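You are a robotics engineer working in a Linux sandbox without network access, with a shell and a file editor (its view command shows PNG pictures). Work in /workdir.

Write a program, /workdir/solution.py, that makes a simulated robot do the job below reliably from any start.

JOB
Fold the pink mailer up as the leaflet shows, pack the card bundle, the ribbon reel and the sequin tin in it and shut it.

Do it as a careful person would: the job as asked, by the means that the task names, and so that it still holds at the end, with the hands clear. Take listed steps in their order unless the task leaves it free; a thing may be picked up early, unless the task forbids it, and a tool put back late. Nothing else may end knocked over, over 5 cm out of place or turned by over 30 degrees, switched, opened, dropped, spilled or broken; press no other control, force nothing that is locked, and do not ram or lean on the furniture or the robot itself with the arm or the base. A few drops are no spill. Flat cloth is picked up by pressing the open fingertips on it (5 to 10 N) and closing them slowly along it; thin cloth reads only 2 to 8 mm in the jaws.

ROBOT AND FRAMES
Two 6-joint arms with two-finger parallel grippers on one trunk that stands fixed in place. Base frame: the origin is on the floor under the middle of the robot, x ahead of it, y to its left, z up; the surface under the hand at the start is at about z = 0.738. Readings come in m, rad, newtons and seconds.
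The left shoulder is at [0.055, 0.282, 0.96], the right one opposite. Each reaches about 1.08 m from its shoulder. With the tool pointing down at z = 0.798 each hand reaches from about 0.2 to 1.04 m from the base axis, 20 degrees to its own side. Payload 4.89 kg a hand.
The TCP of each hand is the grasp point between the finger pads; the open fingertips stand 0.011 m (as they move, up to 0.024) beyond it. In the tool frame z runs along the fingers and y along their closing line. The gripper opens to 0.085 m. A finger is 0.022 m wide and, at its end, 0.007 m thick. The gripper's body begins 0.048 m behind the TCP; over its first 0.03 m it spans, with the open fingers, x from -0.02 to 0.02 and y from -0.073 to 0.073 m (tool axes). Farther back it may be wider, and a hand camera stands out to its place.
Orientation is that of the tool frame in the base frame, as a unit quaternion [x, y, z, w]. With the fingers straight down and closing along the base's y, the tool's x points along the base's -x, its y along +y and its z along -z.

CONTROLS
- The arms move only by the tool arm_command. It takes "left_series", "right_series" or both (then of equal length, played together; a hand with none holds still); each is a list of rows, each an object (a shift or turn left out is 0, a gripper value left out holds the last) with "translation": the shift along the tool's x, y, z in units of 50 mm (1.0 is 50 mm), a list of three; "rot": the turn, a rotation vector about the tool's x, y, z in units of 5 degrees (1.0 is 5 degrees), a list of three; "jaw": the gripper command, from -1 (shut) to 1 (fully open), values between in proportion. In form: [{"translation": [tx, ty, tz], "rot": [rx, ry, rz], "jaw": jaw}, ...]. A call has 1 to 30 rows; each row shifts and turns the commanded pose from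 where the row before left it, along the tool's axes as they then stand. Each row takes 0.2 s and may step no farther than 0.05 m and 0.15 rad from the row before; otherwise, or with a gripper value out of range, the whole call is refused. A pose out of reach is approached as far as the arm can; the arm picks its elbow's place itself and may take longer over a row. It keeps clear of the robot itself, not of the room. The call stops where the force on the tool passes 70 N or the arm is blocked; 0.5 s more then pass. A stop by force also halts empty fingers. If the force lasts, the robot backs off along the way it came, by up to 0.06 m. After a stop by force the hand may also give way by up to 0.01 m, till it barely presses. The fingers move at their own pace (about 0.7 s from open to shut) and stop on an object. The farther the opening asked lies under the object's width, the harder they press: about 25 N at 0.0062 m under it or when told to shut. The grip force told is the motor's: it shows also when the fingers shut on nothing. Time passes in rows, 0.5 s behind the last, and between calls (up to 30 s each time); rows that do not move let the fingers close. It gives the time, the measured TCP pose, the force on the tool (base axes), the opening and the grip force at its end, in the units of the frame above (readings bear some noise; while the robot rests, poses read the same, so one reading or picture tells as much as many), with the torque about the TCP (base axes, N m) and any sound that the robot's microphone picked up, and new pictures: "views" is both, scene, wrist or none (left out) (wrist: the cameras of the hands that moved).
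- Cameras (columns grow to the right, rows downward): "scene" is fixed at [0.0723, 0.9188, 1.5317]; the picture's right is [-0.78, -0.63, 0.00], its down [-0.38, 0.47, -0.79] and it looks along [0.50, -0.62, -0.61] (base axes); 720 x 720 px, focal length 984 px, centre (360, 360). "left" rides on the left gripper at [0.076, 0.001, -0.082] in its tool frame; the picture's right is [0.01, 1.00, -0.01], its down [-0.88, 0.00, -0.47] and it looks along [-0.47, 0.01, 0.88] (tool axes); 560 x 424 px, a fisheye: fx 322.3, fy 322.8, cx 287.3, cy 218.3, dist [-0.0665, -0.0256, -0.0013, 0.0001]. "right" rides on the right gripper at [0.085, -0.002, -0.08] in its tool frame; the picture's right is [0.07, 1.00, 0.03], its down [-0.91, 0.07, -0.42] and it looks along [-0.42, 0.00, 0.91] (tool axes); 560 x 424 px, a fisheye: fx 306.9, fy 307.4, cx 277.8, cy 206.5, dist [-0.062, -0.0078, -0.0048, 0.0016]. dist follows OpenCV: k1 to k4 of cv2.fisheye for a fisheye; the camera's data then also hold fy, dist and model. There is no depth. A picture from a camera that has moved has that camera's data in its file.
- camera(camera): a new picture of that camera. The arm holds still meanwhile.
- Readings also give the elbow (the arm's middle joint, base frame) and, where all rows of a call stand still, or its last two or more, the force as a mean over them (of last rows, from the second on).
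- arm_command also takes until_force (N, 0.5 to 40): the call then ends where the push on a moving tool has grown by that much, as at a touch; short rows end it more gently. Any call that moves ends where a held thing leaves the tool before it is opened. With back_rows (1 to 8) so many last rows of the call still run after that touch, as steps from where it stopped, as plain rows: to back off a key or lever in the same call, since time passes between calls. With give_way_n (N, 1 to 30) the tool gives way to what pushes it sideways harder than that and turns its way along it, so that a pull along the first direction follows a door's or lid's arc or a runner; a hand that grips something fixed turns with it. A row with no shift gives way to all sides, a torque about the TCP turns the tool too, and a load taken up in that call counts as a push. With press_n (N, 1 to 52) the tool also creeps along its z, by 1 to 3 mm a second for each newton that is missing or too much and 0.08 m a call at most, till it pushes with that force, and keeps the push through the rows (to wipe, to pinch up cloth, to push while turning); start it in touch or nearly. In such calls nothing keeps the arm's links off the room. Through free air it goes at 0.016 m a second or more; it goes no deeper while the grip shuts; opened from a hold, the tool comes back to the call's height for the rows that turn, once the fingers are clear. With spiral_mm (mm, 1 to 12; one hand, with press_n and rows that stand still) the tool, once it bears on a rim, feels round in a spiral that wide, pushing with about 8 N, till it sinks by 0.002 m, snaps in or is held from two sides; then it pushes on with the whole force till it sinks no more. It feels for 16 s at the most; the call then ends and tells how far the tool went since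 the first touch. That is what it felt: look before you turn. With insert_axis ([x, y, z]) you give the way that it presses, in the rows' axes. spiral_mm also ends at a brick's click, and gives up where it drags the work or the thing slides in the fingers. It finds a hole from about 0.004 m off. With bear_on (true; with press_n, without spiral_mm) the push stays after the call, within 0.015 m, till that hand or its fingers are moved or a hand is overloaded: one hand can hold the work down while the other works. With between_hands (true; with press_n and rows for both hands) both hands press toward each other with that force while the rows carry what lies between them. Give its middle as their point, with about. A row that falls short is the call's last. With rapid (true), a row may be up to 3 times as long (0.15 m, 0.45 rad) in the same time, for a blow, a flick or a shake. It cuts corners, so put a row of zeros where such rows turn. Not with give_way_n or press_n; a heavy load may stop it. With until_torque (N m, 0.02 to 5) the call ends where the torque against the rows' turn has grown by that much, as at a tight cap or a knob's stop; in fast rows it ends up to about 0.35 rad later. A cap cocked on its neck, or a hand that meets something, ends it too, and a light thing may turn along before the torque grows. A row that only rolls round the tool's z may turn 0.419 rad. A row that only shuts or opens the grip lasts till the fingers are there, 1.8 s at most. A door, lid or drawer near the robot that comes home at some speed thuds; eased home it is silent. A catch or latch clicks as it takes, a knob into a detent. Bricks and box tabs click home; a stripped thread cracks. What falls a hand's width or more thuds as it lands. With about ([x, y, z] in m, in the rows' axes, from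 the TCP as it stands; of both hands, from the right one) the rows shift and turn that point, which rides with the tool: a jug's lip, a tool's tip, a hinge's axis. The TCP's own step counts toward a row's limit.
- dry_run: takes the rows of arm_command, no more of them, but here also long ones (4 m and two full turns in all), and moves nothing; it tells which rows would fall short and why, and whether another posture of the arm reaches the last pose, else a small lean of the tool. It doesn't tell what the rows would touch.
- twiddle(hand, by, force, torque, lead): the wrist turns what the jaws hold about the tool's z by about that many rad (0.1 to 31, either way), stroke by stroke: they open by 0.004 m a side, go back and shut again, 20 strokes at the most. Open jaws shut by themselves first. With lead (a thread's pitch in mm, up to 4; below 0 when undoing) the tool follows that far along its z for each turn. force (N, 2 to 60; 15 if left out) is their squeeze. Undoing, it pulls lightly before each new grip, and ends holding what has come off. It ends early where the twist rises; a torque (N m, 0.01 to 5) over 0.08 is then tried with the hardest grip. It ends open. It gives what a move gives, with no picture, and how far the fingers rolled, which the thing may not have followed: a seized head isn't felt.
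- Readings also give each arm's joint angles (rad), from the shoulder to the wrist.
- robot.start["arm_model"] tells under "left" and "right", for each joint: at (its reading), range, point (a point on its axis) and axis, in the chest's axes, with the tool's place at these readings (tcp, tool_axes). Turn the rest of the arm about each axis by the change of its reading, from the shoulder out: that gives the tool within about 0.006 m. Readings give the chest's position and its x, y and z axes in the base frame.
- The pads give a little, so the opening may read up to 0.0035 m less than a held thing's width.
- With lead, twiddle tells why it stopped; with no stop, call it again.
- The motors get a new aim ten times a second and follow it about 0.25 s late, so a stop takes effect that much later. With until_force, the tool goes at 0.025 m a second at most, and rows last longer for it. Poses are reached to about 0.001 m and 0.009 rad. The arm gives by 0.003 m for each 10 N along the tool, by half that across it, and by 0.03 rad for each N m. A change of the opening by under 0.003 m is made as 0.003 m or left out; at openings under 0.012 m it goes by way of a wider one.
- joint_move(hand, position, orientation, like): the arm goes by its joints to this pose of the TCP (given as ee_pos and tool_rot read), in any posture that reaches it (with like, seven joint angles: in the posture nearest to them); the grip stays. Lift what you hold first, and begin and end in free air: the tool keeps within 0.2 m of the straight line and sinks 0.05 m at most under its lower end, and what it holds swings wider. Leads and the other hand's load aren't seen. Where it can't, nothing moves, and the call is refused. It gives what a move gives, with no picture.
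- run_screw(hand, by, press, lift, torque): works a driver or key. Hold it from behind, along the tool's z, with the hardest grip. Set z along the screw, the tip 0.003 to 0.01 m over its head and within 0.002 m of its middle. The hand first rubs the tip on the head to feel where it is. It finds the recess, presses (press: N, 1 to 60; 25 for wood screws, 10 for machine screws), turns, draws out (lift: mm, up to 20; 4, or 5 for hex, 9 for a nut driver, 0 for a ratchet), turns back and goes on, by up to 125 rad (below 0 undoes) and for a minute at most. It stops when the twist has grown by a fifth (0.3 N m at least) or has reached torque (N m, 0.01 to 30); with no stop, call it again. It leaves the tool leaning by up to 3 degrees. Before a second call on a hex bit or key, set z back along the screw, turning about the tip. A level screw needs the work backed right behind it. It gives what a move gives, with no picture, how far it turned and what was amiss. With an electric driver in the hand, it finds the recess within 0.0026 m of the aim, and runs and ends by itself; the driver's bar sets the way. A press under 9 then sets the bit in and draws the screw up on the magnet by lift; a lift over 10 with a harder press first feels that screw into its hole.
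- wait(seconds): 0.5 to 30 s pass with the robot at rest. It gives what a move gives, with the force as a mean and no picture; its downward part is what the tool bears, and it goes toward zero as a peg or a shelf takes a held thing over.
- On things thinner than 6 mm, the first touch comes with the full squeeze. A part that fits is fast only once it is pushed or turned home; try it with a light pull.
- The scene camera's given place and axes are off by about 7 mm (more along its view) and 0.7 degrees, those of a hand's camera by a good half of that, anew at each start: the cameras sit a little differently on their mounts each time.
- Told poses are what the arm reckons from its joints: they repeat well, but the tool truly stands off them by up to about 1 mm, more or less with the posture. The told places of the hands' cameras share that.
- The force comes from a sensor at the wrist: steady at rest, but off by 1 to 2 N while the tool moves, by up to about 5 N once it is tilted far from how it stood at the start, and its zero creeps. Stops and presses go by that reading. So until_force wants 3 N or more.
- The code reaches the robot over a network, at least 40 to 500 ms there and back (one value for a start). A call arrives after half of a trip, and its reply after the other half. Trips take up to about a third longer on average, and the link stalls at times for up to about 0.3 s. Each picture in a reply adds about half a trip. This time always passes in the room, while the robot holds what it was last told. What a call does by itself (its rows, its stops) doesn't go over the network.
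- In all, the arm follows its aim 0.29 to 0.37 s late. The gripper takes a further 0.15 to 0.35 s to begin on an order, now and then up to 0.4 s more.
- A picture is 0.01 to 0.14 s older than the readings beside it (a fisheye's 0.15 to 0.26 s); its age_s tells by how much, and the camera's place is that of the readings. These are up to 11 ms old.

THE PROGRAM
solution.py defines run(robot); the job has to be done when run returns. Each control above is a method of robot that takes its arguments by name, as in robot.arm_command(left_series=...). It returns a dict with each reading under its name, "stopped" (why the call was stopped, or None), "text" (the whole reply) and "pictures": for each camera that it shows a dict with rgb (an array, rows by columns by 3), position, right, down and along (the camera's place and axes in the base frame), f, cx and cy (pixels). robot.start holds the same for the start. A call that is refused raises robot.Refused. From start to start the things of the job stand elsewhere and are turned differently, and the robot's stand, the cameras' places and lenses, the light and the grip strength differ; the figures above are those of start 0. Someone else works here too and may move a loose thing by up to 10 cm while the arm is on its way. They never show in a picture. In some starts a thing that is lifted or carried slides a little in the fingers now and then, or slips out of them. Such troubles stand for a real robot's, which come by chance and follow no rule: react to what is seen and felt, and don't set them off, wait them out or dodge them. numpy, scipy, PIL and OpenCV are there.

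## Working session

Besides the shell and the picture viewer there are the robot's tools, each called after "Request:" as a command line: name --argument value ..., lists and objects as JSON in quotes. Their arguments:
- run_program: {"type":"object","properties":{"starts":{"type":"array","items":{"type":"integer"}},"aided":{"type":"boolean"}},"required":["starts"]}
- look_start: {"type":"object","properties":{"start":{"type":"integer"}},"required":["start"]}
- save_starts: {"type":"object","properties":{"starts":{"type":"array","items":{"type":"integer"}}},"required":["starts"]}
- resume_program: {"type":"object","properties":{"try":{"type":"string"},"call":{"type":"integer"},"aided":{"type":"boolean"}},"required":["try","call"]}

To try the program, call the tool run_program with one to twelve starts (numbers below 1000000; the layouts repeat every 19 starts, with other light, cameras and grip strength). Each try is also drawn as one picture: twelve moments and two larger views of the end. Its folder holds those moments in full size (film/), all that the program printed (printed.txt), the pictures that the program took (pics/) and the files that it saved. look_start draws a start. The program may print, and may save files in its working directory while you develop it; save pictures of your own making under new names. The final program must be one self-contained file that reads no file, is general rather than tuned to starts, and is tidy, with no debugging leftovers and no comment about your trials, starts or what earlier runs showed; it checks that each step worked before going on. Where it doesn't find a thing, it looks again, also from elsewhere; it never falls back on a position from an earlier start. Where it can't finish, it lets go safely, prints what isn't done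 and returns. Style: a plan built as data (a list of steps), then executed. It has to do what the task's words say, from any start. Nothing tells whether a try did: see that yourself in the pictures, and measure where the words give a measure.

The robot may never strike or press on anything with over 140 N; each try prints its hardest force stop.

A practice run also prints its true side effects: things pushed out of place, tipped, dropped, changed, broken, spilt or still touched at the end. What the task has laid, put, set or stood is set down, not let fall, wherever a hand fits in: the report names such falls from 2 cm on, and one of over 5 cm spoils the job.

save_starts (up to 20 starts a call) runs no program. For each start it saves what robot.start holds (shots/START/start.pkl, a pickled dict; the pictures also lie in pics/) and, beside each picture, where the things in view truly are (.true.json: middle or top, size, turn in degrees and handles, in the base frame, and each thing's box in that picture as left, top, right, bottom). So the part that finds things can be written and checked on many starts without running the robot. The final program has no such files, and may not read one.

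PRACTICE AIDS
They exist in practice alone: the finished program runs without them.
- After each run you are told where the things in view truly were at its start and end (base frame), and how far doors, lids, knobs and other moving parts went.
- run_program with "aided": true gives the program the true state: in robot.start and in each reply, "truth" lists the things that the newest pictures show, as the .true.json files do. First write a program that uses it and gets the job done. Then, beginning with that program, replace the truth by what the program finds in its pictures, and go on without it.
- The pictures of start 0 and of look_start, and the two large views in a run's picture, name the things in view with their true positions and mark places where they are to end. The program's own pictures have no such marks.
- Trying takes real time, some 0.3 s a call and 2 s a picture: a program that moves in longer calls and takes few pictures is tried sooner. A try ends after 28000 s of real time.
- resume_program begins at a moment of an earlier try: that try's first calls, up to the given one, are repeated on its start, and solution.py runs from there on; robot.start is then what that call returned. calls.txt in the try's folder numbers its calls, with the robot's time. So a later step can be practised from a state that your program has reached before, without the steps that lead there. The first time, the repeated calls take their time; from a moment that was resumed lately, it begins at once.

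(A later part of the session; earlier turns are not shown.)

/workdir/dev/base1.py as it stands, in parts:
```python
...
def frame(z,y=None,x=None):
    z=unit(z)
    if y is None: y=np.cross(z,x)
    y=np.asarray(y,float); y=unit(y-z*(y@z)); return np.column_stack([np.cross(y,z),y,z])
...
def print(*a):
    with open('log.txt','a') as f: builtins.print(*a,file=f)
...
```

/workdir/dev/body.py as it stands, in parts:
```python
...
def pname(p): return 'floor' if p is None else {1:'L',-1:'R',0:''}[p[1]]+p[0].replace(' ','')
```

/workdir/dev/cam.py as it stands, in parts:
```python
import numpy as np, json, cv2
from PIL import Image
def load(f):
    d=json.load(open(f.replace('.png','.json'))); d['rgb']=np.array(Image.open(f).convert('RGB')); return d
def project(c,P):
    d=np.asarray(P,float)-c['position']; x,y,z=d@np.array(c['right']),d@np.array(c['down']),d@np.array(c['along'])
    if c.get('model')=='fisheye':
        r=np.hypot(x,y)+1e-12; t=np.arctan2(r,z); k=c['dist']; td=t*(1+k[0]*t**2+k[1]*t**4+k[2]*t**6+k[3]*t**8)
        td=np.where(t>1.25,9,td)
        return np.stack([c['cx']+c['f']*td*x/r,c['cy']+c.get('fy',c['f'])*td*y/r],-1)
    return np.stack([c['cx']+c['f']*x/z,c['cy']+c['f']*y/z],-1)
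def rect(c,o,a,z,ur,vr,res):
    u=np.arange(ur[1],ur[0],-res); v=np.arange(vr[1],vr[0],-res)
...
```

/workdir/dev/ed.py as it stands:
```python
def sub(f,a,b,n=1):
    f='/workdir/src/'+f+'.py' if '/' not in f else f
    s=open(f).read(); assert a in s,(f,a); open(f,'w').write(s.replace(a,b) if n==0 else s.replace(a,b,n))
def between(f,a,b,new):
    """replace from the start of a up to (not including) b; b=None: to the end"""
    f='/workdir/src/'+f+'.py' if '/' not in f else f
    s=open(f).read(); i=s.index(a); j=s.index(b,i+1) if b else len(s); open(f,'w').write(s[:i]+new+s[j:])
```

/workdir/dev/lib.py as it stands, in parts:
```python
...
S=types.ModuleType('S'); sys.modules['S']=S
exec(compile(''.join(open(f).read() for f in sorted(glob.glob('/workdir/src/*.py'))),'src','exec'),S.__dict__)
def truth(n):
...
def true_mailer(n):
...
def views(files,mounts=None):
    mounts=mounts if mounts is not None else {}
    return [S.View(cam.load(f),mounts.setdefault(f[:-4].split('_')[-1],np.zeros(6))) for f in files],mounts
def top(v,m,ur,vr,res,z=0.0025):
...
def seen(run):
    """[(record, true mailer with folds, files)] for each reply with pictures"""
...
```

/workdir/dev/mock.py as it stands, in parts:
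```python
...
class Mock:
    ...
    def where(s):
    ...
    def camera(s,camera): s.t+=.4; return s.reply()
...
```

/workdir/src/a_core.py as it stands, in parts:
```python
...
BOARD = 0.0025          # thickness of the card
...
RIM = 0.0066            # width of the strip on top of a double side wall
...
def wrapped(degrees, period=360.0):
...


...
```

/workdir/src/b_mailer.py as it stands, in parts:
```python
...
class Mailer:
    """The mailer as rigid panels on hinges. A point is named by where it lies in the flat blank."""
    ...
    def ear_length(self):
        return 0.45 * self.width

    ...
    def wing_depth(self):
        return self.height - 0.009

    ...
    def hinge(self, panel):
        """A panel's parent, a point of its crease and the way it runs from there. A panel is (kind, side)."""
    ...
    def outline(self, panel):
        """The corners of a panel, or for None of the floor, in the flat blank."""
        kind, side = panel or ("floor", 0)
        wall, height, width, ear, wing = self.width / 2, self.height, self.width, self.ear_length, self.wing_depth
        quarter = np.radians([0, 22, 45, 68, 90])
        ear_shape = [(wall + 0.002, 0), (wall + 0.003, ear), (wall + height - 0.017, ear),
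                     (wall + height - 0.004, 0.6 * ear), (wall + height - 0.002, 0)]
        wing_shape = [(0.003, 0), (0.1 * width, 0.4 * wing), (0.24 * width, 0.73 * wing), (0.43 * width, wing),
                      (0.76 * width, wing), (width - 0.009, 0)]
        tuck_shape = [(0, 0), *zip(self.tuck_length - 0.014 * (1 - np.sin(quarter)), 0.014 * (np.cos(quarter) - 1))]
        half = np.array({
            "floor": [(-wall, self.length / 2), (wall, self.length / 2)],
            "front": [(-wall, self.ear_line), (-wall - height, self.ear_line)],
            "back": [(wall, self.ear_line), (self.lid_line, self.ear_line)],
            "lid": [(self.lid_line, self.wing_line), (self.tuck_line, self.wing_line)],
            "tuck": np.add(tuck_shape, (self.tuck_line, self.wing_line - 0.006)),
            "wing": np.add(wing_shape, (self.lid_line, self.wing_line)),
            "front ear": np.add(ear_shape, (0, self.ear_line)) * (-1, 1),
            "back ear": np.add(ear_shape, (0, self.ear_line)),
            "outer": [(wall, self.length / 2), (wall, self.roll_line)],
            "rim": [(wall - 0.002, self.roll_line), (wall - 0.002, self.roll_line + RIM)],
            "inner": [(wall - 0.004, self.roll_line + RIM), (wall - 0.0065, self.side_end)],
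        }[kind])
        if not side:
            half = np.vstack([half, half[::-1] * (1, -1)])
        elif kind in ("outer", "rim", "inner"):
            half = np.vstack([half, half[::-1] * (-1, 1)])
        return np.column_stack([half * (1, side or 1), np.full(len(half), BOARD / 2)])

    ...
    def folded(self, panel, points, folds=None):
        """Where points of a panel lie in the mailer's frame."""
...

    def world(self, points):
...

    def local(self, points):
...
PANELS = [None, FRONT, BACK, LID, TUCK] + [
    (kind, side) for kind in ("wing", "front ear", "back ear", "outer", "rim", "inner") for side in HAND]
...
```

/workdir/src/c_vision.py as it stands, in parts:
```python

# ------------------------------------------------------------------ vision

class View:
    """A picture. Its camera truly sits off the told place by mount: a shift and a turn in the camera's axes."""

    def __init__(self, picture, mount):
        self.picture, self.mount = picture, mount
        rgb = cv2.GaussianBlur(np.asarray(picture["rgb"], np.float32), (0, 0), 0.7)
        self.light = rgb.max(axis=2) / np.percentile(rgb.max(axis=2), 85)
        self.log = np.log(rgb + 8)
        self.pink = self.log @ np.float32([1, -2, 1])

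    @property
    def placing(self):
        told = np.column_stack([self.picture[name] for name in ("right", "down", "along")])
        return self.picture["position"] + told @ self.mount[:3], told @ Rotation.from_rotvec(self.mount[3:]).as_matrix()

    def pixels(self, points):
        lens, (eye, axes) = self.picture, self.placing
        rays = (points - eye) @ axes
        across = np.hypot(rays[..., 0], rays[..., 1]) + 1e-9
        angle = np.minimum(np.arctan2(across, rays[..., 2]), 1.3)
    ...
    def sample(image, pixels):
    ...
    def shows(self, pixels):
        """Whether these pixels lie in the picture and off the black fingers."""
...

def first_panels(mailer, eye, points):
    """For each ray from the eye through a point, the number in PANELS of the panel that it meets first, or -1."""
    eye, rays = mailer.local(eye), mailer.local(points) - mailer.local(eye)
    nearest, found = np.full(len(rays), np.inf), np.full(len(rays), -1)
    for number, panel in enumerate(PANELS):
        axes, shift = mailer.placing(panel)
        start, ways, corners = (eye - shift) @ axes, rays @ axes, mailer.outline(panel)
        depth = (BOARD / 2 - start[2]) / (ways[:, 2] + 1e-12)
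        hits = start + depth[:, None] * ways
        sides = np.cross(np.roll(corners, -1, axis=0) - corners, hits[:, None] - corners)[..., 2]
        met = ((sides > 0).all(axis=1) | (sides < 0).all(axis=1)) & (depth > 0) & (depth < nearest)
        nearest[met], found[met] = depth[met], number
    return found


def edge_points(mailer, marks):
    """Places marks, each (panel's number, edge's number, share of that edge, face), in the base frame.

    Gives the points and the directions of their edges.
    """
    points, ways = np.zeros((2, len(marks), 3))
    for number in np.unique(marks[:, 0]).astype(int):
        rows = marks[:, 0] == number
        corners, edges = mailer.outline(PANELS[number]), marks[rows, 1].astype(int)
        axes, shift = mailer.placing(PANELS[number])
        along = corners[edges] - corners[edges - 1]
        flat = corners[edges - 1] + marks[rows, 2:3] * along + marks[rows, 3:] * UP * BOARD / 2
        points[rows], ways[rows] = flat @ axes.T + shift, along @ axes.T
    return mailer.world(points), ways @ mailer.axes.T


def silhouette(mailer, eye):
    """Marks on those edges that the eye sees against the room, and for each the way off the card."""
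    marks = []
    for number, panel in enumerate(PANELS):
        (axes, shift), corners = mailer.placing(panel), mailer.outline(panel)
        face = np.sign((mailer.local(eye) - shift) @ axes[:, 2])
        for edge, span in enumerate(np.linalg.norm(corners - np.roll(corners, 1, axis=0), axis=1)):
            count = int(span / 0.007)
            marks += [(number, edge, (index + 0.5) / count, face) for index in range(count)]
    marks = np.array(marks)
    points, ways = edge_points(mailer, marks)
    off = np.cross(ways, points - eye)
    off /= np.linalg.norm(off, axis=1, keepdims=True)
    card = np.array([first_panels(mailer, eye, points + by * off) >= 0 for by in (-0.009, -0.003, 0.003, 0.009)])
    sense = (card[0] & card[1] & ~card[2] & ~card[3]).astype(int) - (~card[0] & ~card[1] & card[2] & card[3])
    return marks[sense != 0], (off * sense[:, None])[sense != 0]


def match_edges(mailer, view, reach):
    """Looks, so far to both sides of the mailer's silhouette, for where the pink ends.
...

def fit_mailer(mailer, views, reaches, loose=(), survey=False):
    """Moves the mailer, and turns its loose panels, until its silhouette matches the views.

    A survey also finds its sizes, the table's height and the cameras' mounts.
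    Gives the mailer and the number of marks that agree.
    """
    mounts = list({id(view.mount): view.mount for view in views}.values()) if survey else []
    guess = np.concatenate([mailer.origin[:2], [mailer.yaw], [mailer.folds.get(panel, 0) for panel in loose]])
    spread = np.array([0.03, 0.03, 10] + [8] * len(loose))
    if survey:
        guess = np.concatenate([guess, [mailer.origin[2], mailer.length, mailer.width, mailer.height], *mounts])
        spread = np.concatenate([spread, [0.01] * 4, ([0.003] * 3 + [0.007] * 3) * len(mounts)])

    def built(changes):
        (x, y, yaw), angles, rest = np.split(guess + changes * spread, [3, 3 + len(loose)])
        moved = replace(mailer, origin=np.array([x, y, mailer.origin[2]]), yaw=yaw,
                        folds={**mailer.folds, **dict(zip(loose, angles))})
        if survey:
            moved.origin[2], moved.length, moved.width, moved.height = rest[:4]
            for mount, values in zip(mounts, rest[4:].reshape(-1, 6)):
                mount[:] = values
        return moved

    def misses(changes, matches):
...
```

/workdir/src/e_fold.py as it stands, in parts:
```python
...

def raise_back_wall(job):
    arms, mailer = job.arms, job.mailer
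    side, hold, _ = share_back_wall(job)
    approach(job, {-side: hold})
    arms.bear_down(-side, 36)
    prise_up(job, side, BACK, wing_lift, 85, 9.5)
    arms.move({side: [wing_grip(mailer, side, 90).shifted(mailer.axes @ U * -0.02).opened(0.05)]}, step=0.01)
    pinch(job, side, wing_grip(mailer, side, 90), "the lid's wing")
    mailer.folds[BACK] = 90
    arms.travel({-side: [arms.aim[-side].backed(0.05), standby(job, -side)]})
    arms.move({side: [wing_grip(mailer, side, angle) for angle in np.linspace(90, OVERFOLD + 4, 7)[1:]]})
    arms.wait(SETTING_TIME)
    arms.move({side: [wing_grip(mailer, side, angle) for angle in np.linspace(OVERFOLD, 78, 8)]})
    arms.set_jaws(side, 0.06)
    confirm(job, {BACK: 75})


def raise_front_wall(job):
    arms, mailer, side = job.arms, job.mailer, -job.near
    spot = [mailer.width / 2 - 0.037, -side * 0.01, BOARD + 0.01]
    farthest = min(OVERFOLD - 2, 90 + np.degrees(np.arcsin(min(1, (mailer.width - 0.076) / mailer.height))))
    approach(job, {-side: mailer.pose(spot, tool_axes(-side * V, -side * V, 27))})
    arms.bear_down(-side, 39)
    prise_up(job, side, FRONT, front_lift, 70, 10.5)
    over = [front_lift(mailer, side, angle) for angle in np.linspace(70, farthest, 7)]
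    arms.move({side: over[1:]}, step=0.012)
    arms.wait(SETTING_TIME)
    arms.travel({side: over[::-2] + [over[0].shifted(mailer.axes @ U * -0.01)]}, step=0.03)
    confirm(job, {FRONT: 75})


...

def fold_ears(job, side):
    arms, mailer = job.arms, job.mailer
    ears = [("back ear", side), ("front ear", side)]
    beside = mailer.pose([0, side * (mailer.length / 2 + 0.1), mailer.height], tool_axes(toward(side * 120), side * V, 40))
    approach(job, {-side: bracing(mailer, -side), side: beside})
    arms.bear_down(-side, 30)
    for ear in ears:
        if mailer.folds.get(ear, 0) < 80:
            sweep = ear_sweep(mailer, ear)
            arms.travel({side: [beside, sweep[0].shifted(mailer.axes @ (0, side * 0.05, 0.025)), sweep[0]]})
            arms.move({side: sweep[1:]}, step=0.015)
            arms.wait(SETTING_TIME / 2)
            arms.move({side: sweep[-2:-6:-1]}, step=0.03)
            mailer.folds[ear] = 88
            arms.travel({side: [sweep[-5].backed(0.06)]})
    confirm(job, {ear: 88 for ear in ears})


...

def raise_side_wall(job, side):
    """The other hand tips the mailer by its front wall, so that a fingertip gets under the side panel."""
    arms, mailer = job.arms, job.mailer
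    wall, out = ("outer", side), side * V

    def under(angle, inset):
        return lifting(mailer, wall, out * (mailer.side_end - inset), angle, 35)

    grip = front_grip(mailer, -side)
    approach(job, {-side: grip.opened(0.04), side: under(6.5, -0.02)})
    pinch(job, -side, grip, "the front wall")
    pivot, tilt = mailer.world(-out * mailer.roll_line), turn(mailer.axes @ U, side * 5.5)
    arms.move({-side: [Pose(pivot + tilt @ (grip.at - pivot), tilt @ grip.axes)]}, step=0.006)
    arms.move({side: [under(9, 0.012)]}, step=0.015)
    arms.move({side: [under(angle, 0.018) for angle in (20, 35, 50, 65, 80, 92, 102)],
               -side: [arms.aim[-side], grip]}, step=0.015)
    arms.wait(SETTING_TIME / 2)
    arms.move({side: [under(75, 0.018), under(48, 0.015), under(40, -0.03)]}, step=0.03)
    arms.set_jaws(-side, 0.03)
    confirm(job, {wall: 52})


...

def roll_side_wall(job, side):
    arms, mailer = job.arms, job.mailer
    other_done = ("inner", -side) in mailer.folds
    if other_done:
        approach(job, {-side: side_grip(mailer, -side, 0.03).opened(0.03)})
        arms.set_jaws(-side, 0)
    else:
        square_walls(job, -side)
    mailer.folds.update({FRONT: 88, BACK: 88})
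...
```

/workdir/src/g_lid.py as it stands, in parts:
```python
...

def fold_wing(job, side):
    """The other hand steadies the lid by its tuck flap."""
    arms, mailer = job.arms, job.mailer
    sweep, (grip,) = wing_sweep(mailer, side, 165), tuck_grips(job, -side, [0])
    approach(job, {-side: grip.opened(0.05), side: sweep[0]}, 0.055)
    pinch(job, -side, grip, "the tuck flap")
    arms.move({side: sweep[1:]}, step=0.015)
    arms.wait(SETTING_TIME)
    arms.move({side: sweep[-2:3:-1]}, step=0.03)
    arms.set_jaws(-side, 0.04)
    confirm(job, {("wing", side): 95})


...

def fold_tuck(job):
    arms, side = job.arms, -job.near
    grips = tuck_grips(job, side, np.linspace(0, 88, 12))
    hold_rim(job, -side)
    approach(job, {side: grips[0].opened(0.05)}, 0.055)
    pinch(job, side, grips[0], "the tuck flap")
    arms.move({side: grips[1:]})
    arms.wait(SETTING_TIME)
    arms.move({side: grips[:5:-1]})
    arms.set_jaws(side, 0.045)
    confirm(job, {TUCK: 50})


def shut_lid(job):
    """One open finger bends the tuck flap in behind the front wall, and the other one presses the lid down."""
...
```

View /tmp/a.png

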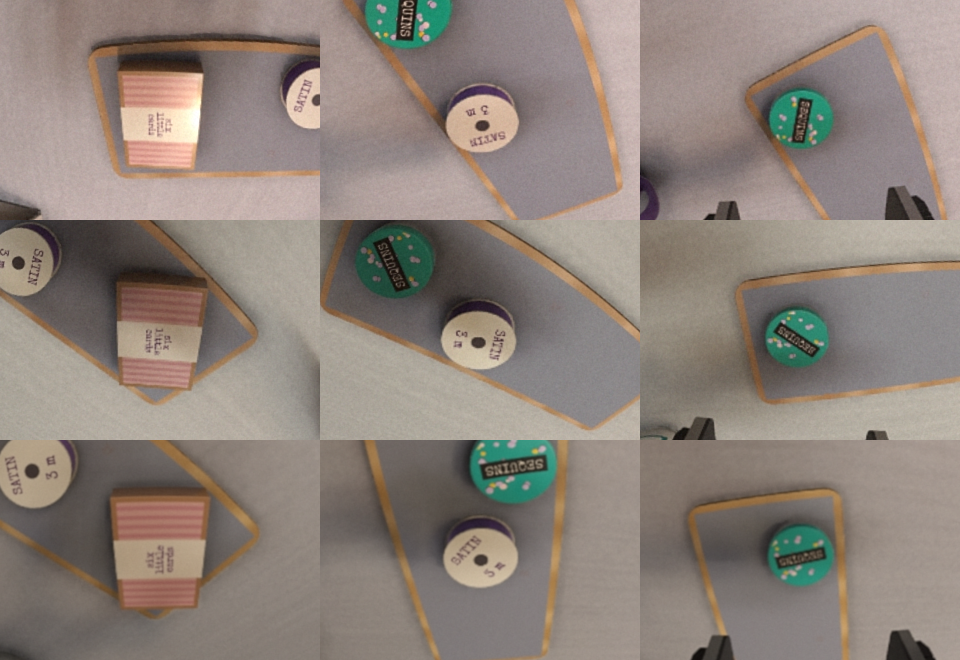

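```bash
cd /workdir && cat > /tmp/e.py <<'EOF'
import sys; sys.path.insert(0,'dev')
from ed import *
between('c_vision','class View:','    @property\n    def placing','''class Camera:
    """What is learnt about a camera: the table's tint in its pictures, and how it sits off its told place."""

    def __init__(self, picture):
        self.mount = np.zeros(6)    # a shift and a turn in the camera's axes
        log = np.log(smoothed(picture) + 8).reshape(-1, 3)
        tints = (log - log[:, 1:2])[log[:, 1] > np.percentile(log[:, 1], 60)]
        self.white = np.median(tints, axis=0)
        for _ in range(3):
            off = abs(tints - self.white).max(axis=1)
            self.white = np.median(tints[off <= np.median(off)], axis=0)


def smoothed(picture):
    return cv2.GaussianBlur(np.asarray(picture["rgb"], np.float32), (0, 0), 0.7)


class View:
    """A picture, with maps of its colours. Red and blue are told against green."""

    def __init__(self, picture, camera):
        self.picture, self.mount, rgb = picture, camera.mount, smoothed(picture)
        self.light = rgb.max(axis=2) / np.percentile(rgb.max(axis=2), 85)
        red, self.green, blue = np.moveaxis(np.log(rgb + 8) - camera.white, 2, 0)
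        self.red, self.blue = red - self.green, blue - self.green
        self.pink = self.red + self.blue
        card = (self.red > 0.13) & (self.blue > -0.13) & (self.blue < 0.12 + 0.4 * self.red) & (self.light > 0.15)
        self.votes = np.where(card, 1.0, -1.0 * (self.light > 0.3))[::COARSE, ::COARSE].copy()

''')
sub('c_vision','''- vision

''','''- vision

COARSE = 3      # the rough search looks at every third pixel


''')
sub('c_vision','def first_panels','''def rims(mailer):
    """Points round each panel, in the mailer's frame."""
    outlines = [mailer.folded(panel, mailer.outline(panel)) for panel in PANELS]
    return [np.linspace(corners, np.roll(corners, -1, axis=0), 3, endpoint=False, axis=1).reshape(-1, 3)
            for corners in outlines]


def overlap(mailer, views, outlines=None):
    """By how much the pink pixels outnumber the others where the mailer would show."""
    outlines, total = outlines or rims(mailer), 0.0
    points, ends = mailer.world(np.vstack(outlines)), np.cumsum([0] + [len(outline) for outline in outlines])
    for view in views:
        pixels, covered = (view.pixels(points) * 16 / COARSE).astype(np.int32), np.zeros(view.votes.shape, np.uint8)
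        for first, last in zip(ends, ends[1:]):
            cv2.fillPoly(covered, [pixels[first:last]], 1, shift=4)
        total += view.votes[covered.view(bool)].sum()
    return total


def moved(mailer, x=0.0, y=0.0, yaw=0.0, folds=()):
    """The mailer shifted and turned by so much, with these (panel, angle) added to its folds."""
    folds = {panel: float(np.clip(mailer.folds.get(panel, 0) + by, -10, 125)) for panel, by in folds}
    return replace(mailer, origin=mailer.origin + (x, y, 0), yaw=mailer.yaw + yaw, folds={**mailer.folds, **folds})


def settle(mailer, views, loose=()):
    """Shifts the mailer and turns its loose panels in ever smaller strides while that covers more pink."""
    best = overlap(mailer, views)
    for stride in (16, 8, 4, 2):
        changes = [change for by in (stride, -stride) for change in (
            {"x": by * 0.002}, {"y": by * 0.002}, {"yaw": by}, *({"folds": [(panel, 2 * by)]} for panel in loose),
            *({"folds": [(panel, 2 * by), (mailer.hinge(panel)[0], -by)]}
              for panel in loose if mailer.hinge(panel)[0] in loose))]
        improved = True
        while improved:
            score, number = max((overlap(moved(mailer, **change), views), number) for number, change in enumerate(changes))
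            improved = score > best + 0.003 * abs(best)
            if improved:
                best, mailer = score, moved(mailer, **changes[number])
    return mailer


def search(mailer, views):
    """Looks for the mailer, folded as it is, all over the table in front of the robot."""
    outlines = rims(mailer)
    places = [replace(mailer, origin=np.array([x, y, mailer.origin[2]]), yaw=yaw)
              for x, y, yaw in product(np.arange(0.3, 0.95, 0.07), np.arange(-0.49, 0.5, 0.07), range(-180, 180, 30))]
    places.sort(key=lambda place: -overlap(place, views, outlines))
    return max((settle(place, views) for place in places[:12]), key=lambda place: overlap(place, views, outlines))


def first_panels''')
open('src/c_vision.py','a').write('''

def scan_fold(mailer, views, panel):
    """The angle at which the cut edges of a panel lie on the strongest edges in the views, also against other card."""
    corners, angles, strengths = mailer.outline(panel), np.arange(-9, 121, 1.5), []
    marks = np.array([(PANELS.index(panel), edge, share, 0) for edge in range(1, len(corners))
                      for share in np.arange(0.1, 1, 0.005 / np.linalg.norm(corners[edge] - corners[edge - 1]))])
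    points, ways = np.concatenate([edge_points(replace(mailer, folds={**mailer.folds, panel: angle}), marks)
                                   for angle in angles], axis=1)
    for view in views:
        eye, pixels = view.placing[0], view.pixels(points)
        along = view.pixels(points + 0.01 * ways) - pixels
        across = along[:, ::-1] * (1, -1) / np.linalg.norm(along, axis=1, keepdims=True)
        lines = pixels + np.arange(-2, 3)[:, None, None] * across
        shown = view.shows(lines).any(axis=0) & ~hidden(mailer, eye, points, panel)
        strengths.append(np.where(shown, np.minimum(np.ptp(view.sample(view.green, lines), axis=0), 0.3), 0.1))
    return angles[np.reshape(strengths, (len(views), len(angles), -1)).sum(axis=(0, 2)).argmax()]
''')
between('c_vision','def first_panels','def edge_points','''def card_depths(mailer, eye, points, without=False):
    """Where each ray from the eye first meets the mailer, without one panel, as a share of the way to its point."""
    eye, rays = mailer.local(eye), mailer.local(points) - mailer.local(eye)
    nearest = np.full(len(rays), np.inf)
    for panel in set(PANELS) - {without}:
        axes, shift = mailer.placing(panel)
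        start, ways, corners = (eye - shift) @ axes, rays @ axes, mailer.outline(panel)
        depth = (BOARD / 2 - start[2]) / (ways[:, 2] + 1e-12)
        hits = start + depth[:, None] * ways
        sides = np.cross(np.roll(corners, -1, axis=0) - corners, hits[:, None] - corners)[..., 2]
        met = ((sides > 0).all(axis=1) | (sides < 0).all(axis=1)) & (depth > 0) & (depth < nearest)
        nearest[met] = depth[met]
    return nearest


''')
sub('c_vision','first_panels(mailer, eye, points + by * off) >= 0','card_depths(mailer, eye, points + by * off) < np.inf')
sub('c_vision','~hidden(mailer, eye, points, panel)','(card_depths(mailer, eye, points, panel) > 0.99)')
sub('c_vision','''        moved = replace(mailer, origin=np.array([x, y, mailer.origin[2]]), yaw=yaw,
                        folds={**mailer.folds, **dict(zip(loose, angles))})
        if survey:
            moved.origin[2], moved.length, moved.width, moved.height = rest[:4]''','''        trial = replace(mailer, origin=np.array([x, y, mailer.origin[2]]), yaw=yaw,
                        folds={**mailer.folds, **dict(zip(loose, angles))})
        if survey:
            trial.origin[2], trial.length, trial.width, trial.height = rest[:4]''')
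sub('c_vision','        return moved\n','        return trial\n')
sub('dev/lib.py',"mounts.setdefault(f[:-4].split('_')[-1],np.zeros(6))","mounts.setdefault(f[:-4].split('_')[-1],mounts.get(f[:-4].split('_')[-1]) or S.Camera(cam.load(os.path.dirname(f)+'/000_'+f.split('_')[-1])))")
EOF
python3 /tmp/e.py; cat > /tmp/t.py <<'EOF'
import os; os.environ['OPENBLAS_NUM_THREADS']='1'
import sys,time; sys.path.insert(0,'dev')
from lib import *
def one(n):
    m=true_mailer(n); vs,_=views(sorted(glob.glob(f'shots/{n}/pics/000_*[te].png'))); t=time.time()
    f=S.search(S.Mailer(np.array([.6,0,.738]),0,.196,.121,.07),vs)
    return [*(m.local(f.origin)[:2]*1000),S.wrapped(f.yaw-m.yaw),S.overlap(f,vs),time.time()-t]
import multiprocessing
r=np.array(multiprocessing.Pool(2).map(one,range(39))); print(np.round(np.percentile(r,[0,10,50,90,100],axis=0).T,1)); print([i for i in range(39) if abs(r[i,2])>8])
print({(k,t.get('tilt')) for n in range(39) for k,t in truth(n).items() if k in (S.TIN,S.REEL,S.BUNDLE)})
EOF
python3 /tmp/t.py
```

```text
[[-1.2000e+01 -8.1000e+00 -5.0000e-01  7.6000e+00  1.2800e+01]
 [-1.1800e+01 -8.4000e+00  2.3000e+00  8.0000e+00  1.4400e+01]
 [-2.1000e+00 -1.0000e+00 -6.0000e-01  1.0000e+00  1.5000e+00]
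 [ 7.3070e+03  9.8482e+03  1.2582e+04  1.5515e+04  1.8370e+04]
 [ 1.6000e+00  1.7000e+00  1.8000e+00  1.9000e+00  1.9000e+00]]
[]
{('sequin tin', 0), ('card bundle', 0), ('ribbon reel', 0)}
```

```bash
cd /workdir; cat >> dev/lib.py <<'EOF'
np.set_printoptions(suppress=True,linewidth=200)
def pmap(f,xs):
    import multiprocessing
    return multiprocessing.Pool(2).map(f,xs,1)
def errs(f,m): return [*(m.local(f.origin)*1000),S.wrapped(f.yaw-m.yaw),*(1000*np.array([f.length-m.length,f.width-m.width,f.height-m.height]))]
def surveyed(run):
    R=seen(run); vs,cams=views(sorted(glob.glob(f'/workdir/runs/{run}/pics/000_*.png')))
    f=S.search(S.Mailer(np.array([.6,0,.738]),0,.196,.121,.07),vs)
    vs=vs[:2]+views([x for r in R[:3] for x in r[2][:2]]+R[3][2],cams)[0]
    f,agree=S.fit_mailer(f,vs,(.025,.012,.005,.003),survey=True)
    return f,agree,vs,cams,R
EOF
sed -i '1i import os; os.environ["OPENBLAS_NUM_THREADS"]="1"' dev/lib.py
cat > dev/t_survey.py <<'EOF'
import sys,time; sys.path.insert(0,'/workdir/dev')
from lib import *
runs=sys.argv[1:] or [os.path.basename(d) for d in sorted(glob.glob('runs/04[46]_*'))]
def one(run):
    t=time.time(); f,agree,vs,cams,R=surveyed(run); return [*errs(f,R[3][1]),agree,time.time()-t]
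r=np.array(pmap(one,runs)); print(np.round(r,1)); print(np.round([r.mean(0),r.std(0)],2))
EOF
python3 dev/t_survey.py
```

```text
[[  -1.2    0.5   -1.2   -0.2    3.3    1.3   -1.  2224.     6.1]
 [  -0.3    0.4   -0.6   -0.1    2.7    1.4   -1.5 2198.     6.2]
 [  -0.5    0.9   -1.    -0.2    3.1    1.8   -1.9 2096.     6. ]
 [   0.4    0.4   -0.3   -0.2    1.9    1.5   -1.3 2388.     6.1]
 [   0.1   -0.4   -0.5    0.2    2.3    1.    -0.9 2183.     5.9]
 [  -0.4    0.7   -1.5   -0.2    2.2    1.6   -1.2 2261.     6.1]
 [  -0.7   -1.     0.4   -0.2    2.3    1.6   -1.2 2211.     5.9]
 [  -0.6    0.2   -0.4    0.2    1.7    1.6   -1.1 1976.     6.2]
 [  -0.1    0.3   -1.4    0.2    3.1    1.9   -0.9 2191.     6.1]
 [   0.1    0.6   -0.5    0.     2.9    1.6   -2.  1838.     5.6]]
[[  -0.34    0.25   -0.68   -0.05    2.54    1.52   -1.3  2156.6     6.02]
 [   0.44    0.55    0.56    0.16    0.51    0.24    0.38  146.06    0.17]]
```

```bash
cd /workdir && cat > dev/t_shape.py <<'EOF'
import sys,time; sys.path.insert(0,'/workdir/dev')
from lib import *
import inspect
src=''.join(open(f).read() for f in sorted(glob.glob('/workdir/src/*.py')))
i=src.index('def fit_mailer'); j=src.index('\n\n\n',i); exec(src[i:j].replace('def fit_mailer','def fit_fixed').replace('[0.01] * 4','[1e-6] * 4').replace('[0.03, 0.03, 10]','[1e-4,1e-4,10]'),S.__dict__)
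runs=[os.path.basename(d) for d in sorted(glob.glob('runs/04[46]_*'))]
def one(run):
    f,agree,vs,cams,R=surveyed(run); m,_=S.fit_fixed(R[3][1],vs,(.005,.004),survey=True); out=[]
    for v in vs:
        marks,pix,nrm=S.match_edges(m,v,.005); P,ways=S.edge_points(m,marks); n=np.cross(ways,S.UP); n/=np.linalg.norm(n,axis=1)[:,None]
        k=np.abs(((v.pixels(P+.001*n)-v.pixels(P))*nrm).sum(1)); d=((pix-v.pixels(P))*nrm).sum(1)/k
        sg=np.sign(((v.pixels(P+.001*n)-v.pixels(P))*nrm).sum(1)); e=v.placing[0]-P; facing=(n*e).sum(1)*sg/e[:,2]
        out.append(np.c_[marks[:,:3],d,facing,np.tile([m.width,m.height],(len(d),1))][k>.5])
    return np.vstack(out)
r=np.vstack(pmap(one,runs))
print('by facing',[round(np.median(r[abs(r[:,4]-c)<.2,3]),2) for c in (-.8,-.4,0,.4,.8)])
m=true_mailer(0)
for num,p in enumerate(S.PANELS):
    if p and p[1]==-1: continue
    o=m.outline(p)
    for e in range(len(o)):
        q=r[((r[:,0]==num)|(r[:,0]==num+1)&bool(p and p[1]))&(r[:,1]==e)]
        if len(q)>30:
            A=np.c_[1-q[:,2],q[:,2],(q[:,5]-.121)*1000,(q[:,6]-.07)*1000]; w=np.ones(len(q))
            for _ in range(8): c=np.linalg.lstsq(A*w[:,None],q[:,3]*w,rcond=None)[0]; w=1/np.sqrt(1+((A@c-q[:,3])/.5)**2)
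            print(p and p[0],e,np.round(o[e-1,:2]*1000),np.round(o[e,:2]*1000),len(q),np.round(c,2))
EOF
python3 dev/t_shape.py
```

```text
by facing [np.float64(0.29), np.float64(0.04), np.float64(0.45), np.float64(0.79), np.float64(1.28)]
front 2 [-127.   98.] [-127.  -98.] 1989 [-0.26 -0.16 -0.02 -0.01]
lid 1 [127.  91.] [252.  91.] 88 [3.95 0.58 0.01 0.01]
lid 2 [252.  91.] [252. -91.] 60 [ 1.31  1.   -0.02  0.05]
lid 3 [252. -91.] [127. -91.] 85 [ 0.13  3.98  0.03 -0.02]
tuck 1 [252.  85.] [295.  85.] 365 [ 1.32  0.65  0.05 -0.  ]
tuck 6 [309.  71.] [309. -71.] 522 [-0.01 -0.21 -0.02  0.  ]
tuck 11 [295. -85.] [252. -85.] 338 [ 0.3   1.35  0.02 -0.01]
wing 1 [130.  91.] [139. 112.] 313 [ 2.29  1.27  0.11 -0.1 ]
wing 2 [139. 112.] [157. 130.] 504 [ 1.42 -0.37  0.13 -0.06]
wing 3 [157. 130.] [182. 145.] 518 [-0.45 -1.14  0.07  0.02]
wing 4 [182. 145.] [224. 145.] 479 [-1.1  -1.4   0.02 -0.02]
wing 5 [224. 145.] [246.  91.] 697 [-1.64  0.29  0.04  0.01]
front ear 2 [-67. 156.] [-110.  156.] 719 [ 1.68  2.14 -0.    0.02]
front ear 3 [-110.  156.] [-123.  133.] 313 [-0.04 -1.27 -0.03 -0.  ]
front ear 4 [-123.  133.] [-125.   98.] 561 [-0.48 -0.   -0.02 -0.02]
back ear 2 [ 67. 156.] [110. 156.] 740 [1.43 1.96 0.01 0.01]
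back ear 3 [110. 156.] [123. 133.] 364 [-0.05 -1.21 -0.04  0.01]
back ear 4 [123. 133.] [125.  98.] 470 [-0.41 -0.22 -0.02  0.01]
outer 1 [ 64. 102.] [ 64. 164.] 361 [ 0.11  1.8  -0.01  0.02]
outer 3 [-64. 164.] [-64. 102.] 361 [ 1.54  0.98 -0.03  0.02]
inner 1 [ 60. 171.] [ 58. 232.] 1303 [ 1.5   1.11 -0.    0.03]
inner 2 [ 58. 232.] [-58. 232.] 1096 [-0.04  0.37 -0.01 -0.  ]
inner 3 [-58. 232.] [-60. 171.] 1256 [ 0.98  1.45 -0.03 -0.01]
```

```bash
cd /workdir && cat > /tmp/e.py <<'EOF'
import sys; sys.path.insert(0,'dev')
from ed import *
sub('b_mailer','return 0.45 * self.width','return 0.462 * self.width')
sub('b_mailer','return self.height - 0.009','return self.height - 0.01')
sub('b_mailer','(wall + height - 0.004, 0.6 * ear)','(wall + height - 0.0045, 0.55 * ear)')
sub('b_mailer','(wall + height - 0.017, ear)','(wall + height - 0.018, ear)')
between('b_mailer','        wing_shape =','        tuck_shape','''        wing_shape = [(0.001, 0), (0.09 * width, 0.41 * wing), (0.24 * width, 0.74 * wing), (0.44 * width, wing),
                      (0.75 * width, wing), (width - 0.009, 0)]
''')
sub('b_mailer','self.wing_line - 0.006)','self.wing_line - 0.005)')
sub('b_mailer','[(wall, self.length / 2), (wall, self.roll_line)]','[(wall + 0.001, self.length / 2), (wall + 0.001, self.roll_line)]')
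sub('b_mailer','[(wall - 0.002, self.roll_line), (wall - 0.002, self.roll_line + RIM)]','[(wall - 0.001, self.roll_line), (wall - 0.001, self.roll_line + RIM)]')
sub('b_mailer','[(wall - 0.004, self.roll_line + RIM), (wall - 0.0065, self.side_end)]','[(wall - 0.003, self.roll_line + RIM), (wall - 0.0057, self.side_end)]')
sub('c_vision','face = np.sign((mailer.local(eye) - shift) @ axes[:, 2])','face = np.sign((mailer.local(eye) - shift) @ axes[:, 2]) / 2')
EOF
python3 /tmp/e.py; python3 dev/t_survey.py
```

```text
[[  -0.9    0.6   -0.6   -0.2    1.9    0.3   -0.2 2199.     5.5]
 [  -0.2    0.3    0.2   -0.1    1.5    0.5   -0.6 2266.     6.1]
 [  -0.3    0.8   -0.2   -0.1    1.7    0.8   -1.1 2131.     5.9]
 [   0.6    0.4    0.3   -0.2    0.3    0.4   -0.5 2447.     5.7]
 [   0.2   -0.3    0.2    0.2    0.8    0.1   -0.1 2181.     5.6]
 [  -0.2    0.7   -0.9   -0.2    0.6    0.5   -0.4 2311.     5.7]
 [  -0.6   -1.     1.1   -0.1    0.8    0.6   -0.4 2263.     5.8]
 [  -0.5    0.2    0.3    0.2    0.4    0.5   -0.3 1982.     5.7]
 [   0.     0.3   -0.7    0.2    1.5    0.7    0.  2228.     5.2]
 [   0.3    0.6    0.4    0.     1.6    0.7   -1.2 1889.     5.6]]
[[  -0.15    0.24    0.01   -0.04    1.11    0.51   -0.47 2189.7     5.68]
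 [   0.43    0.52    0.57    0.15    0.57    0.2     0.39  151.9     0.23]]
```

```bash
cd /workdir && cat >> src/c_vision.py <<'EOF'


def measure(mailer, views, worked=()):
    """The mailer as the views show it, or None. The worked panels may stand far from where they are expected."""
    free = [panel for panel in mailer.folds if ("inner", panel[1]) not in mailer.folds or panel[0] == "wing"]
    flaps = [panel for panel in free if panel[0] in ("front ear", "back ear", "wing")]
    walls = [panel for panel in free if panel not in flaps]
    for panel in set(worked) & set(flaps):
        mailer = max(mailer, moved(mailer, folds=[(panel, -mailer.folds[panel])]), key=lambda each: overlap(each, views))
    mailer = settle(mailer, views, [panel for panel in walls if panel in worked])
    mailer, agreeing = fit_mailer(mailer, views, (0.015, 0.007, 0.003), walls)
    for panel in set(worked) & set(flaps):
        mailer.folds[panel] = scan_fold(mailer, views, panel)
    return mailer, agreeing
EOF
cat > dev/t_locate.py <<'EOF'
import sys,time; sys.path.insert(0,'/workdir/dev')
from lib import *
from dataclasses import replace
from body import pname
F,B,L,T=S.FRONT,S.BACK,S.LID,S.TUCK
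def expect(step):
    sd=1 if '(1,' in step else -1
    return {'raise_back':{B:75,L:0},'raise_fron':{F:75},'fold_ears(':{('front ear',sd):88,('back ear',sd):88},'raise_side':{('outer',sd):52},
      'roll_side_':{F:88,B:88,**{(k,sd):90 for k in ("front ear","back ear","outer","rim","inner")}},'fold_wing(':{('wing',sd):95},'fold_tuck(':{T:50,L:3},'shut_lid()':{L:90,T:90}}.get(step[:10],{})
def one(run):
    f,agree,vs,cams,R=surveyed(run); out=run+'\n'; prev=views(R[3][2],cams)[0]
    for i,(r,m,files) in enumerate(R):
        if i<4 or len(files)<3 or i+1<len(R) and R[i+1][0]['step']==r['step']: continue
        e=expect(r['step']); vs=views(files,cams)[0]; g=replace(f,folds={**f.folds,**e}); t=time.time()
        if 'place' in r['step']: g.origin=np.r_[r['model'][2]['origin'][:2],g.origin[2]]; g.yaw=r['model'][2]['yaw']
        f,agree=S.measure(g,vs,e); t=time.time()-t
        out+=f"{r['step'][:17]:17} {np.round(errs(f,m),1)[[0,1,3]]} n={agree} t={t:.1f} "+' '.join(f"{pname(p)}{m.folds.get(p,0):.0f}{a-m.folds.get(p,0):+.0f}" for p,a in f.folds.items() if abs(a-m.folds.get(p,0))>1.5 and p[0] not in('rim','inner') and (p in e or not p[1]))
        if e and '-u' in sys.argv:
            u,agree=S.measure(g,prev,e); out+=f' | undone: n={agree} '+' '.join(f"{pname(p)}{u.folds[p]:.0f}" for p in e)
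        out+='\n'; prev=vs
    return out
print(''.join(pmap(one,[a for a in sys.argv[1:] if a!='-u'] or ['050_start20','044_start0','044_start11'])))
EOF
python3 dev/t_locate.py -u
```

```text
050_start20
raise_back_wall() [ 0.7 -1.2  0. ] n=537 t=0.6  | undone: n=627 back-0 lid1
raise_front_wall( [ 0.4 -1.   0.3] n=557 t=0.7  | undone: n=537 front0
fold_ears(1,)     [ 0.9 -1.   0.2] n=617 t=0.9 front68+2 | undone: n=558 Lfrontear0 Lbackear-3
fold_ears(-1,)    [-0.1 -1.4 -0. ] n=601 t=0.8  | undone: n=616 Rfrontear-2 Rbackear0
raise_side_wall(1 [ 0.1 -0.6  0.1] n=547 t=0.9 Louter51+2 | undone: n=609 Louter-0
raise_side_wall(- [ 0.2 -1.2 -0.1] n=558 t=0.9 front66+2 Router51+2 | undone: n=569 Router2
roll_side_wall(-1 [ 0.2 -1.  -0.4] n=486 t=1.2 lid-2+2 front89+13 | undone: n=462 front69 back65 Rfrontear90 Rbackear90 Router90 Rrim90 Rinner90
roll_side_wall(1, [ 0.1 -0.7 -0.2] n=523 t=1.2 lid-1+2 front90+9 | undone: n=422 front102 back89 Lfrontear90 Lbackear90 Louter90 Lrim90 Linner90
pack('card bundle [ 0.5 -0.7 -0.1] n=573 t=1.0 front90+2
pack('ribbon reel [ 0.7 -0.6 -0.3] n=572 t=1.0 
pack('sequin tin' [ 0.7 -0.6 -0.3] n=568 t=1.0 
fold_wing(1,)     [-0.2 -1.1 -0.1] n=599 t=1.1 lid0+2 | undone: n=568 Lwing-2
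fold_wing(-1,)    [ 0.  -0.5 -0. ] n=612 t=1.1 lid0+3 | undone: n=599 Rwing-2
fold_tuck()       [ 0.3 -0.7 -0. ] n=648 t=1.2  | undone: n=599 tuck2 lid2
shut_lid()        [-0.3 -1.   0. ] n=673 t=1.0 lid91-5 tuck88-3 | undone: n=517 lid86 tuck84
044_start0
raise_back_wall() [-0.7  0.8 -0.1] n=533 t=0.8  | undone: n=626 back-0 lid0
raise_front_wall( [-1.4  0.5 -0.4] n=463 t=0.7 front77+2 | undone: n=534 front0
fold_ears(1,)     [-0.9  0.1 -0. ] n=506 t=0.9  | undone: n=462 Lfrontear0 Lbackear0
fold_ears(-1,)    [-0.7  0.8 -0.2] n=508 t=0.9 Rfrontear91+2 | undone: n=507 Rfrontear0 Rbackear0
raise_side_wall(1 [-1.  -0.4 -0.1] n=449 t=1.1 Louter52+2 | undone: n=520 Louter0
raise_side_wall(- [-0.8 -0.2 -0.1] n=488 t=1.2 Router51+2 | undone: n=480 Router2
roll_side_wall(-1 [-1.4 -0.1 -0.2] n=526 t=1.3 lid-1+2 front89+9 | undone: n=303 front119 back66 Rfrontear90 Rbackear90 Router90 Rrim90 Rinner90
roll_side_wall(1, [-1.2  0.1 -0.2] n=547 t=1.2 lid-0+2 front90+10 | undone: n=456 front98 back88 Lfrontear90 Lbackear90 Louter90 Lrim90 Linner90
pack('card bundle [-0.8 -0.1 -0. ] n=584 t=1.1 lid-0+2 front90+2
pack('ribbon reel [-0.3  0.5 -0.1] n=596 t=0.9 
pack('sequin tin' [-0.2  0.6 -0.1] n=590 t=0.9 lid-0+2
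fold_wing(1,)     [-0.5  0.  -0.2] n=596 t=1.0 Lwing96-2 | undone: n=590 Lwing0
fold_wing(-1,)    [-0.5  0.2  0.1] n=591 t=1.1 lid1+2 | undone: n=594 Rwing0
fold_tuck()       [-1.   0.3  0.1] n=639 t=1.4 tuck48-6 | undone: n=587 tuck1 lid2
shut_lid()        [-0.7 -0.3  0.2] n=695 t=1.1 tuck96-6 | undone: n=493 lid85 tuck86
044_start11
place_blank()     [-0.3  0.1 -0.1] n=664 t=0.5 
raise_back_wall() [ 0.3 -0.4 -0.1] n=589 t=0.8  | undone: n=466 back-1 lid117
place_for_walls() [0.7 0.2 0.1] n=578 t=0.7 
raise_front_wall( [ 0.8 -0.2 -0.1] n=562 t=0.9 front73+2 | undone: n=578 front-1
fold_ears(1,)     [0.  0.3 0.3] n=558 t=0.9 front63+2 | undone: n=563 Lfrontear-2 Lbackear-2
fold_ears(-1,)    [ 0.1 -0.4  0.1] n=561 t=0.9 front60+2 Rbackear91+2 | undone: n=563 Rfrontear0 Rbackear0
raise_side_wall(1 [ 0.  -0.6 -0.1] n=588 t=1.0 front60+2 Louter51+2 | undone: n=571 Louter0
raise_side_wall(- [ 0.5 -0.5  0.3] n=605 t=1.1 front60+2 Router51+2 | undone: n=601 Router2
roll_side_wall(-1 [0.1 0.1 0.1] n=632 t=1.1 lid-1+3 front90+2 | undone: n=494 front62 back62 Rfrontear90 Rbackear90 Router90 Rrim90 Rinner90
roll_side_wall(1, [0.2 0.6 0.2] n=614 t=1.1 lid-1+2 front90+2 | undone: n=523 front93 back87 Lfrontear90 Lbackear90 Louter90 Lrim90 Linner90
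pack('card bundle [-0.1  0.5  0.1] n=620 t=1.0 lid-1+2 front90+3
pack('ribbon reel [-0.3  0.8  0.1] n=610 t=1.0 lid-1+3 front90+3
pack('sequin tin' [-0.1  0.5  0.1] n=612 t=1.0 lid-1+3 front90+3
fold_wing(1,)     [ 0.1  0.6 -0.1] n=606 t=1.1 back90-2 lid-0+4 front90+3 | undone: n=612 Lwing0
fold_wing(-1,)    [0.4 0.2 0. ] n=609 t=1.1 back90-2 lid-0+4 front90+3 | undone: n=612 Rwing-2
fold_tuck()       [ 0.  -0.2  0.1] n=645 t=1.3 front90+3 | undone: n=606 tuck2 lid1
shut_lid()        [0.  0.4 0.2] n=727 t=1.1  | undone: n=522 lid88 tuck87
```

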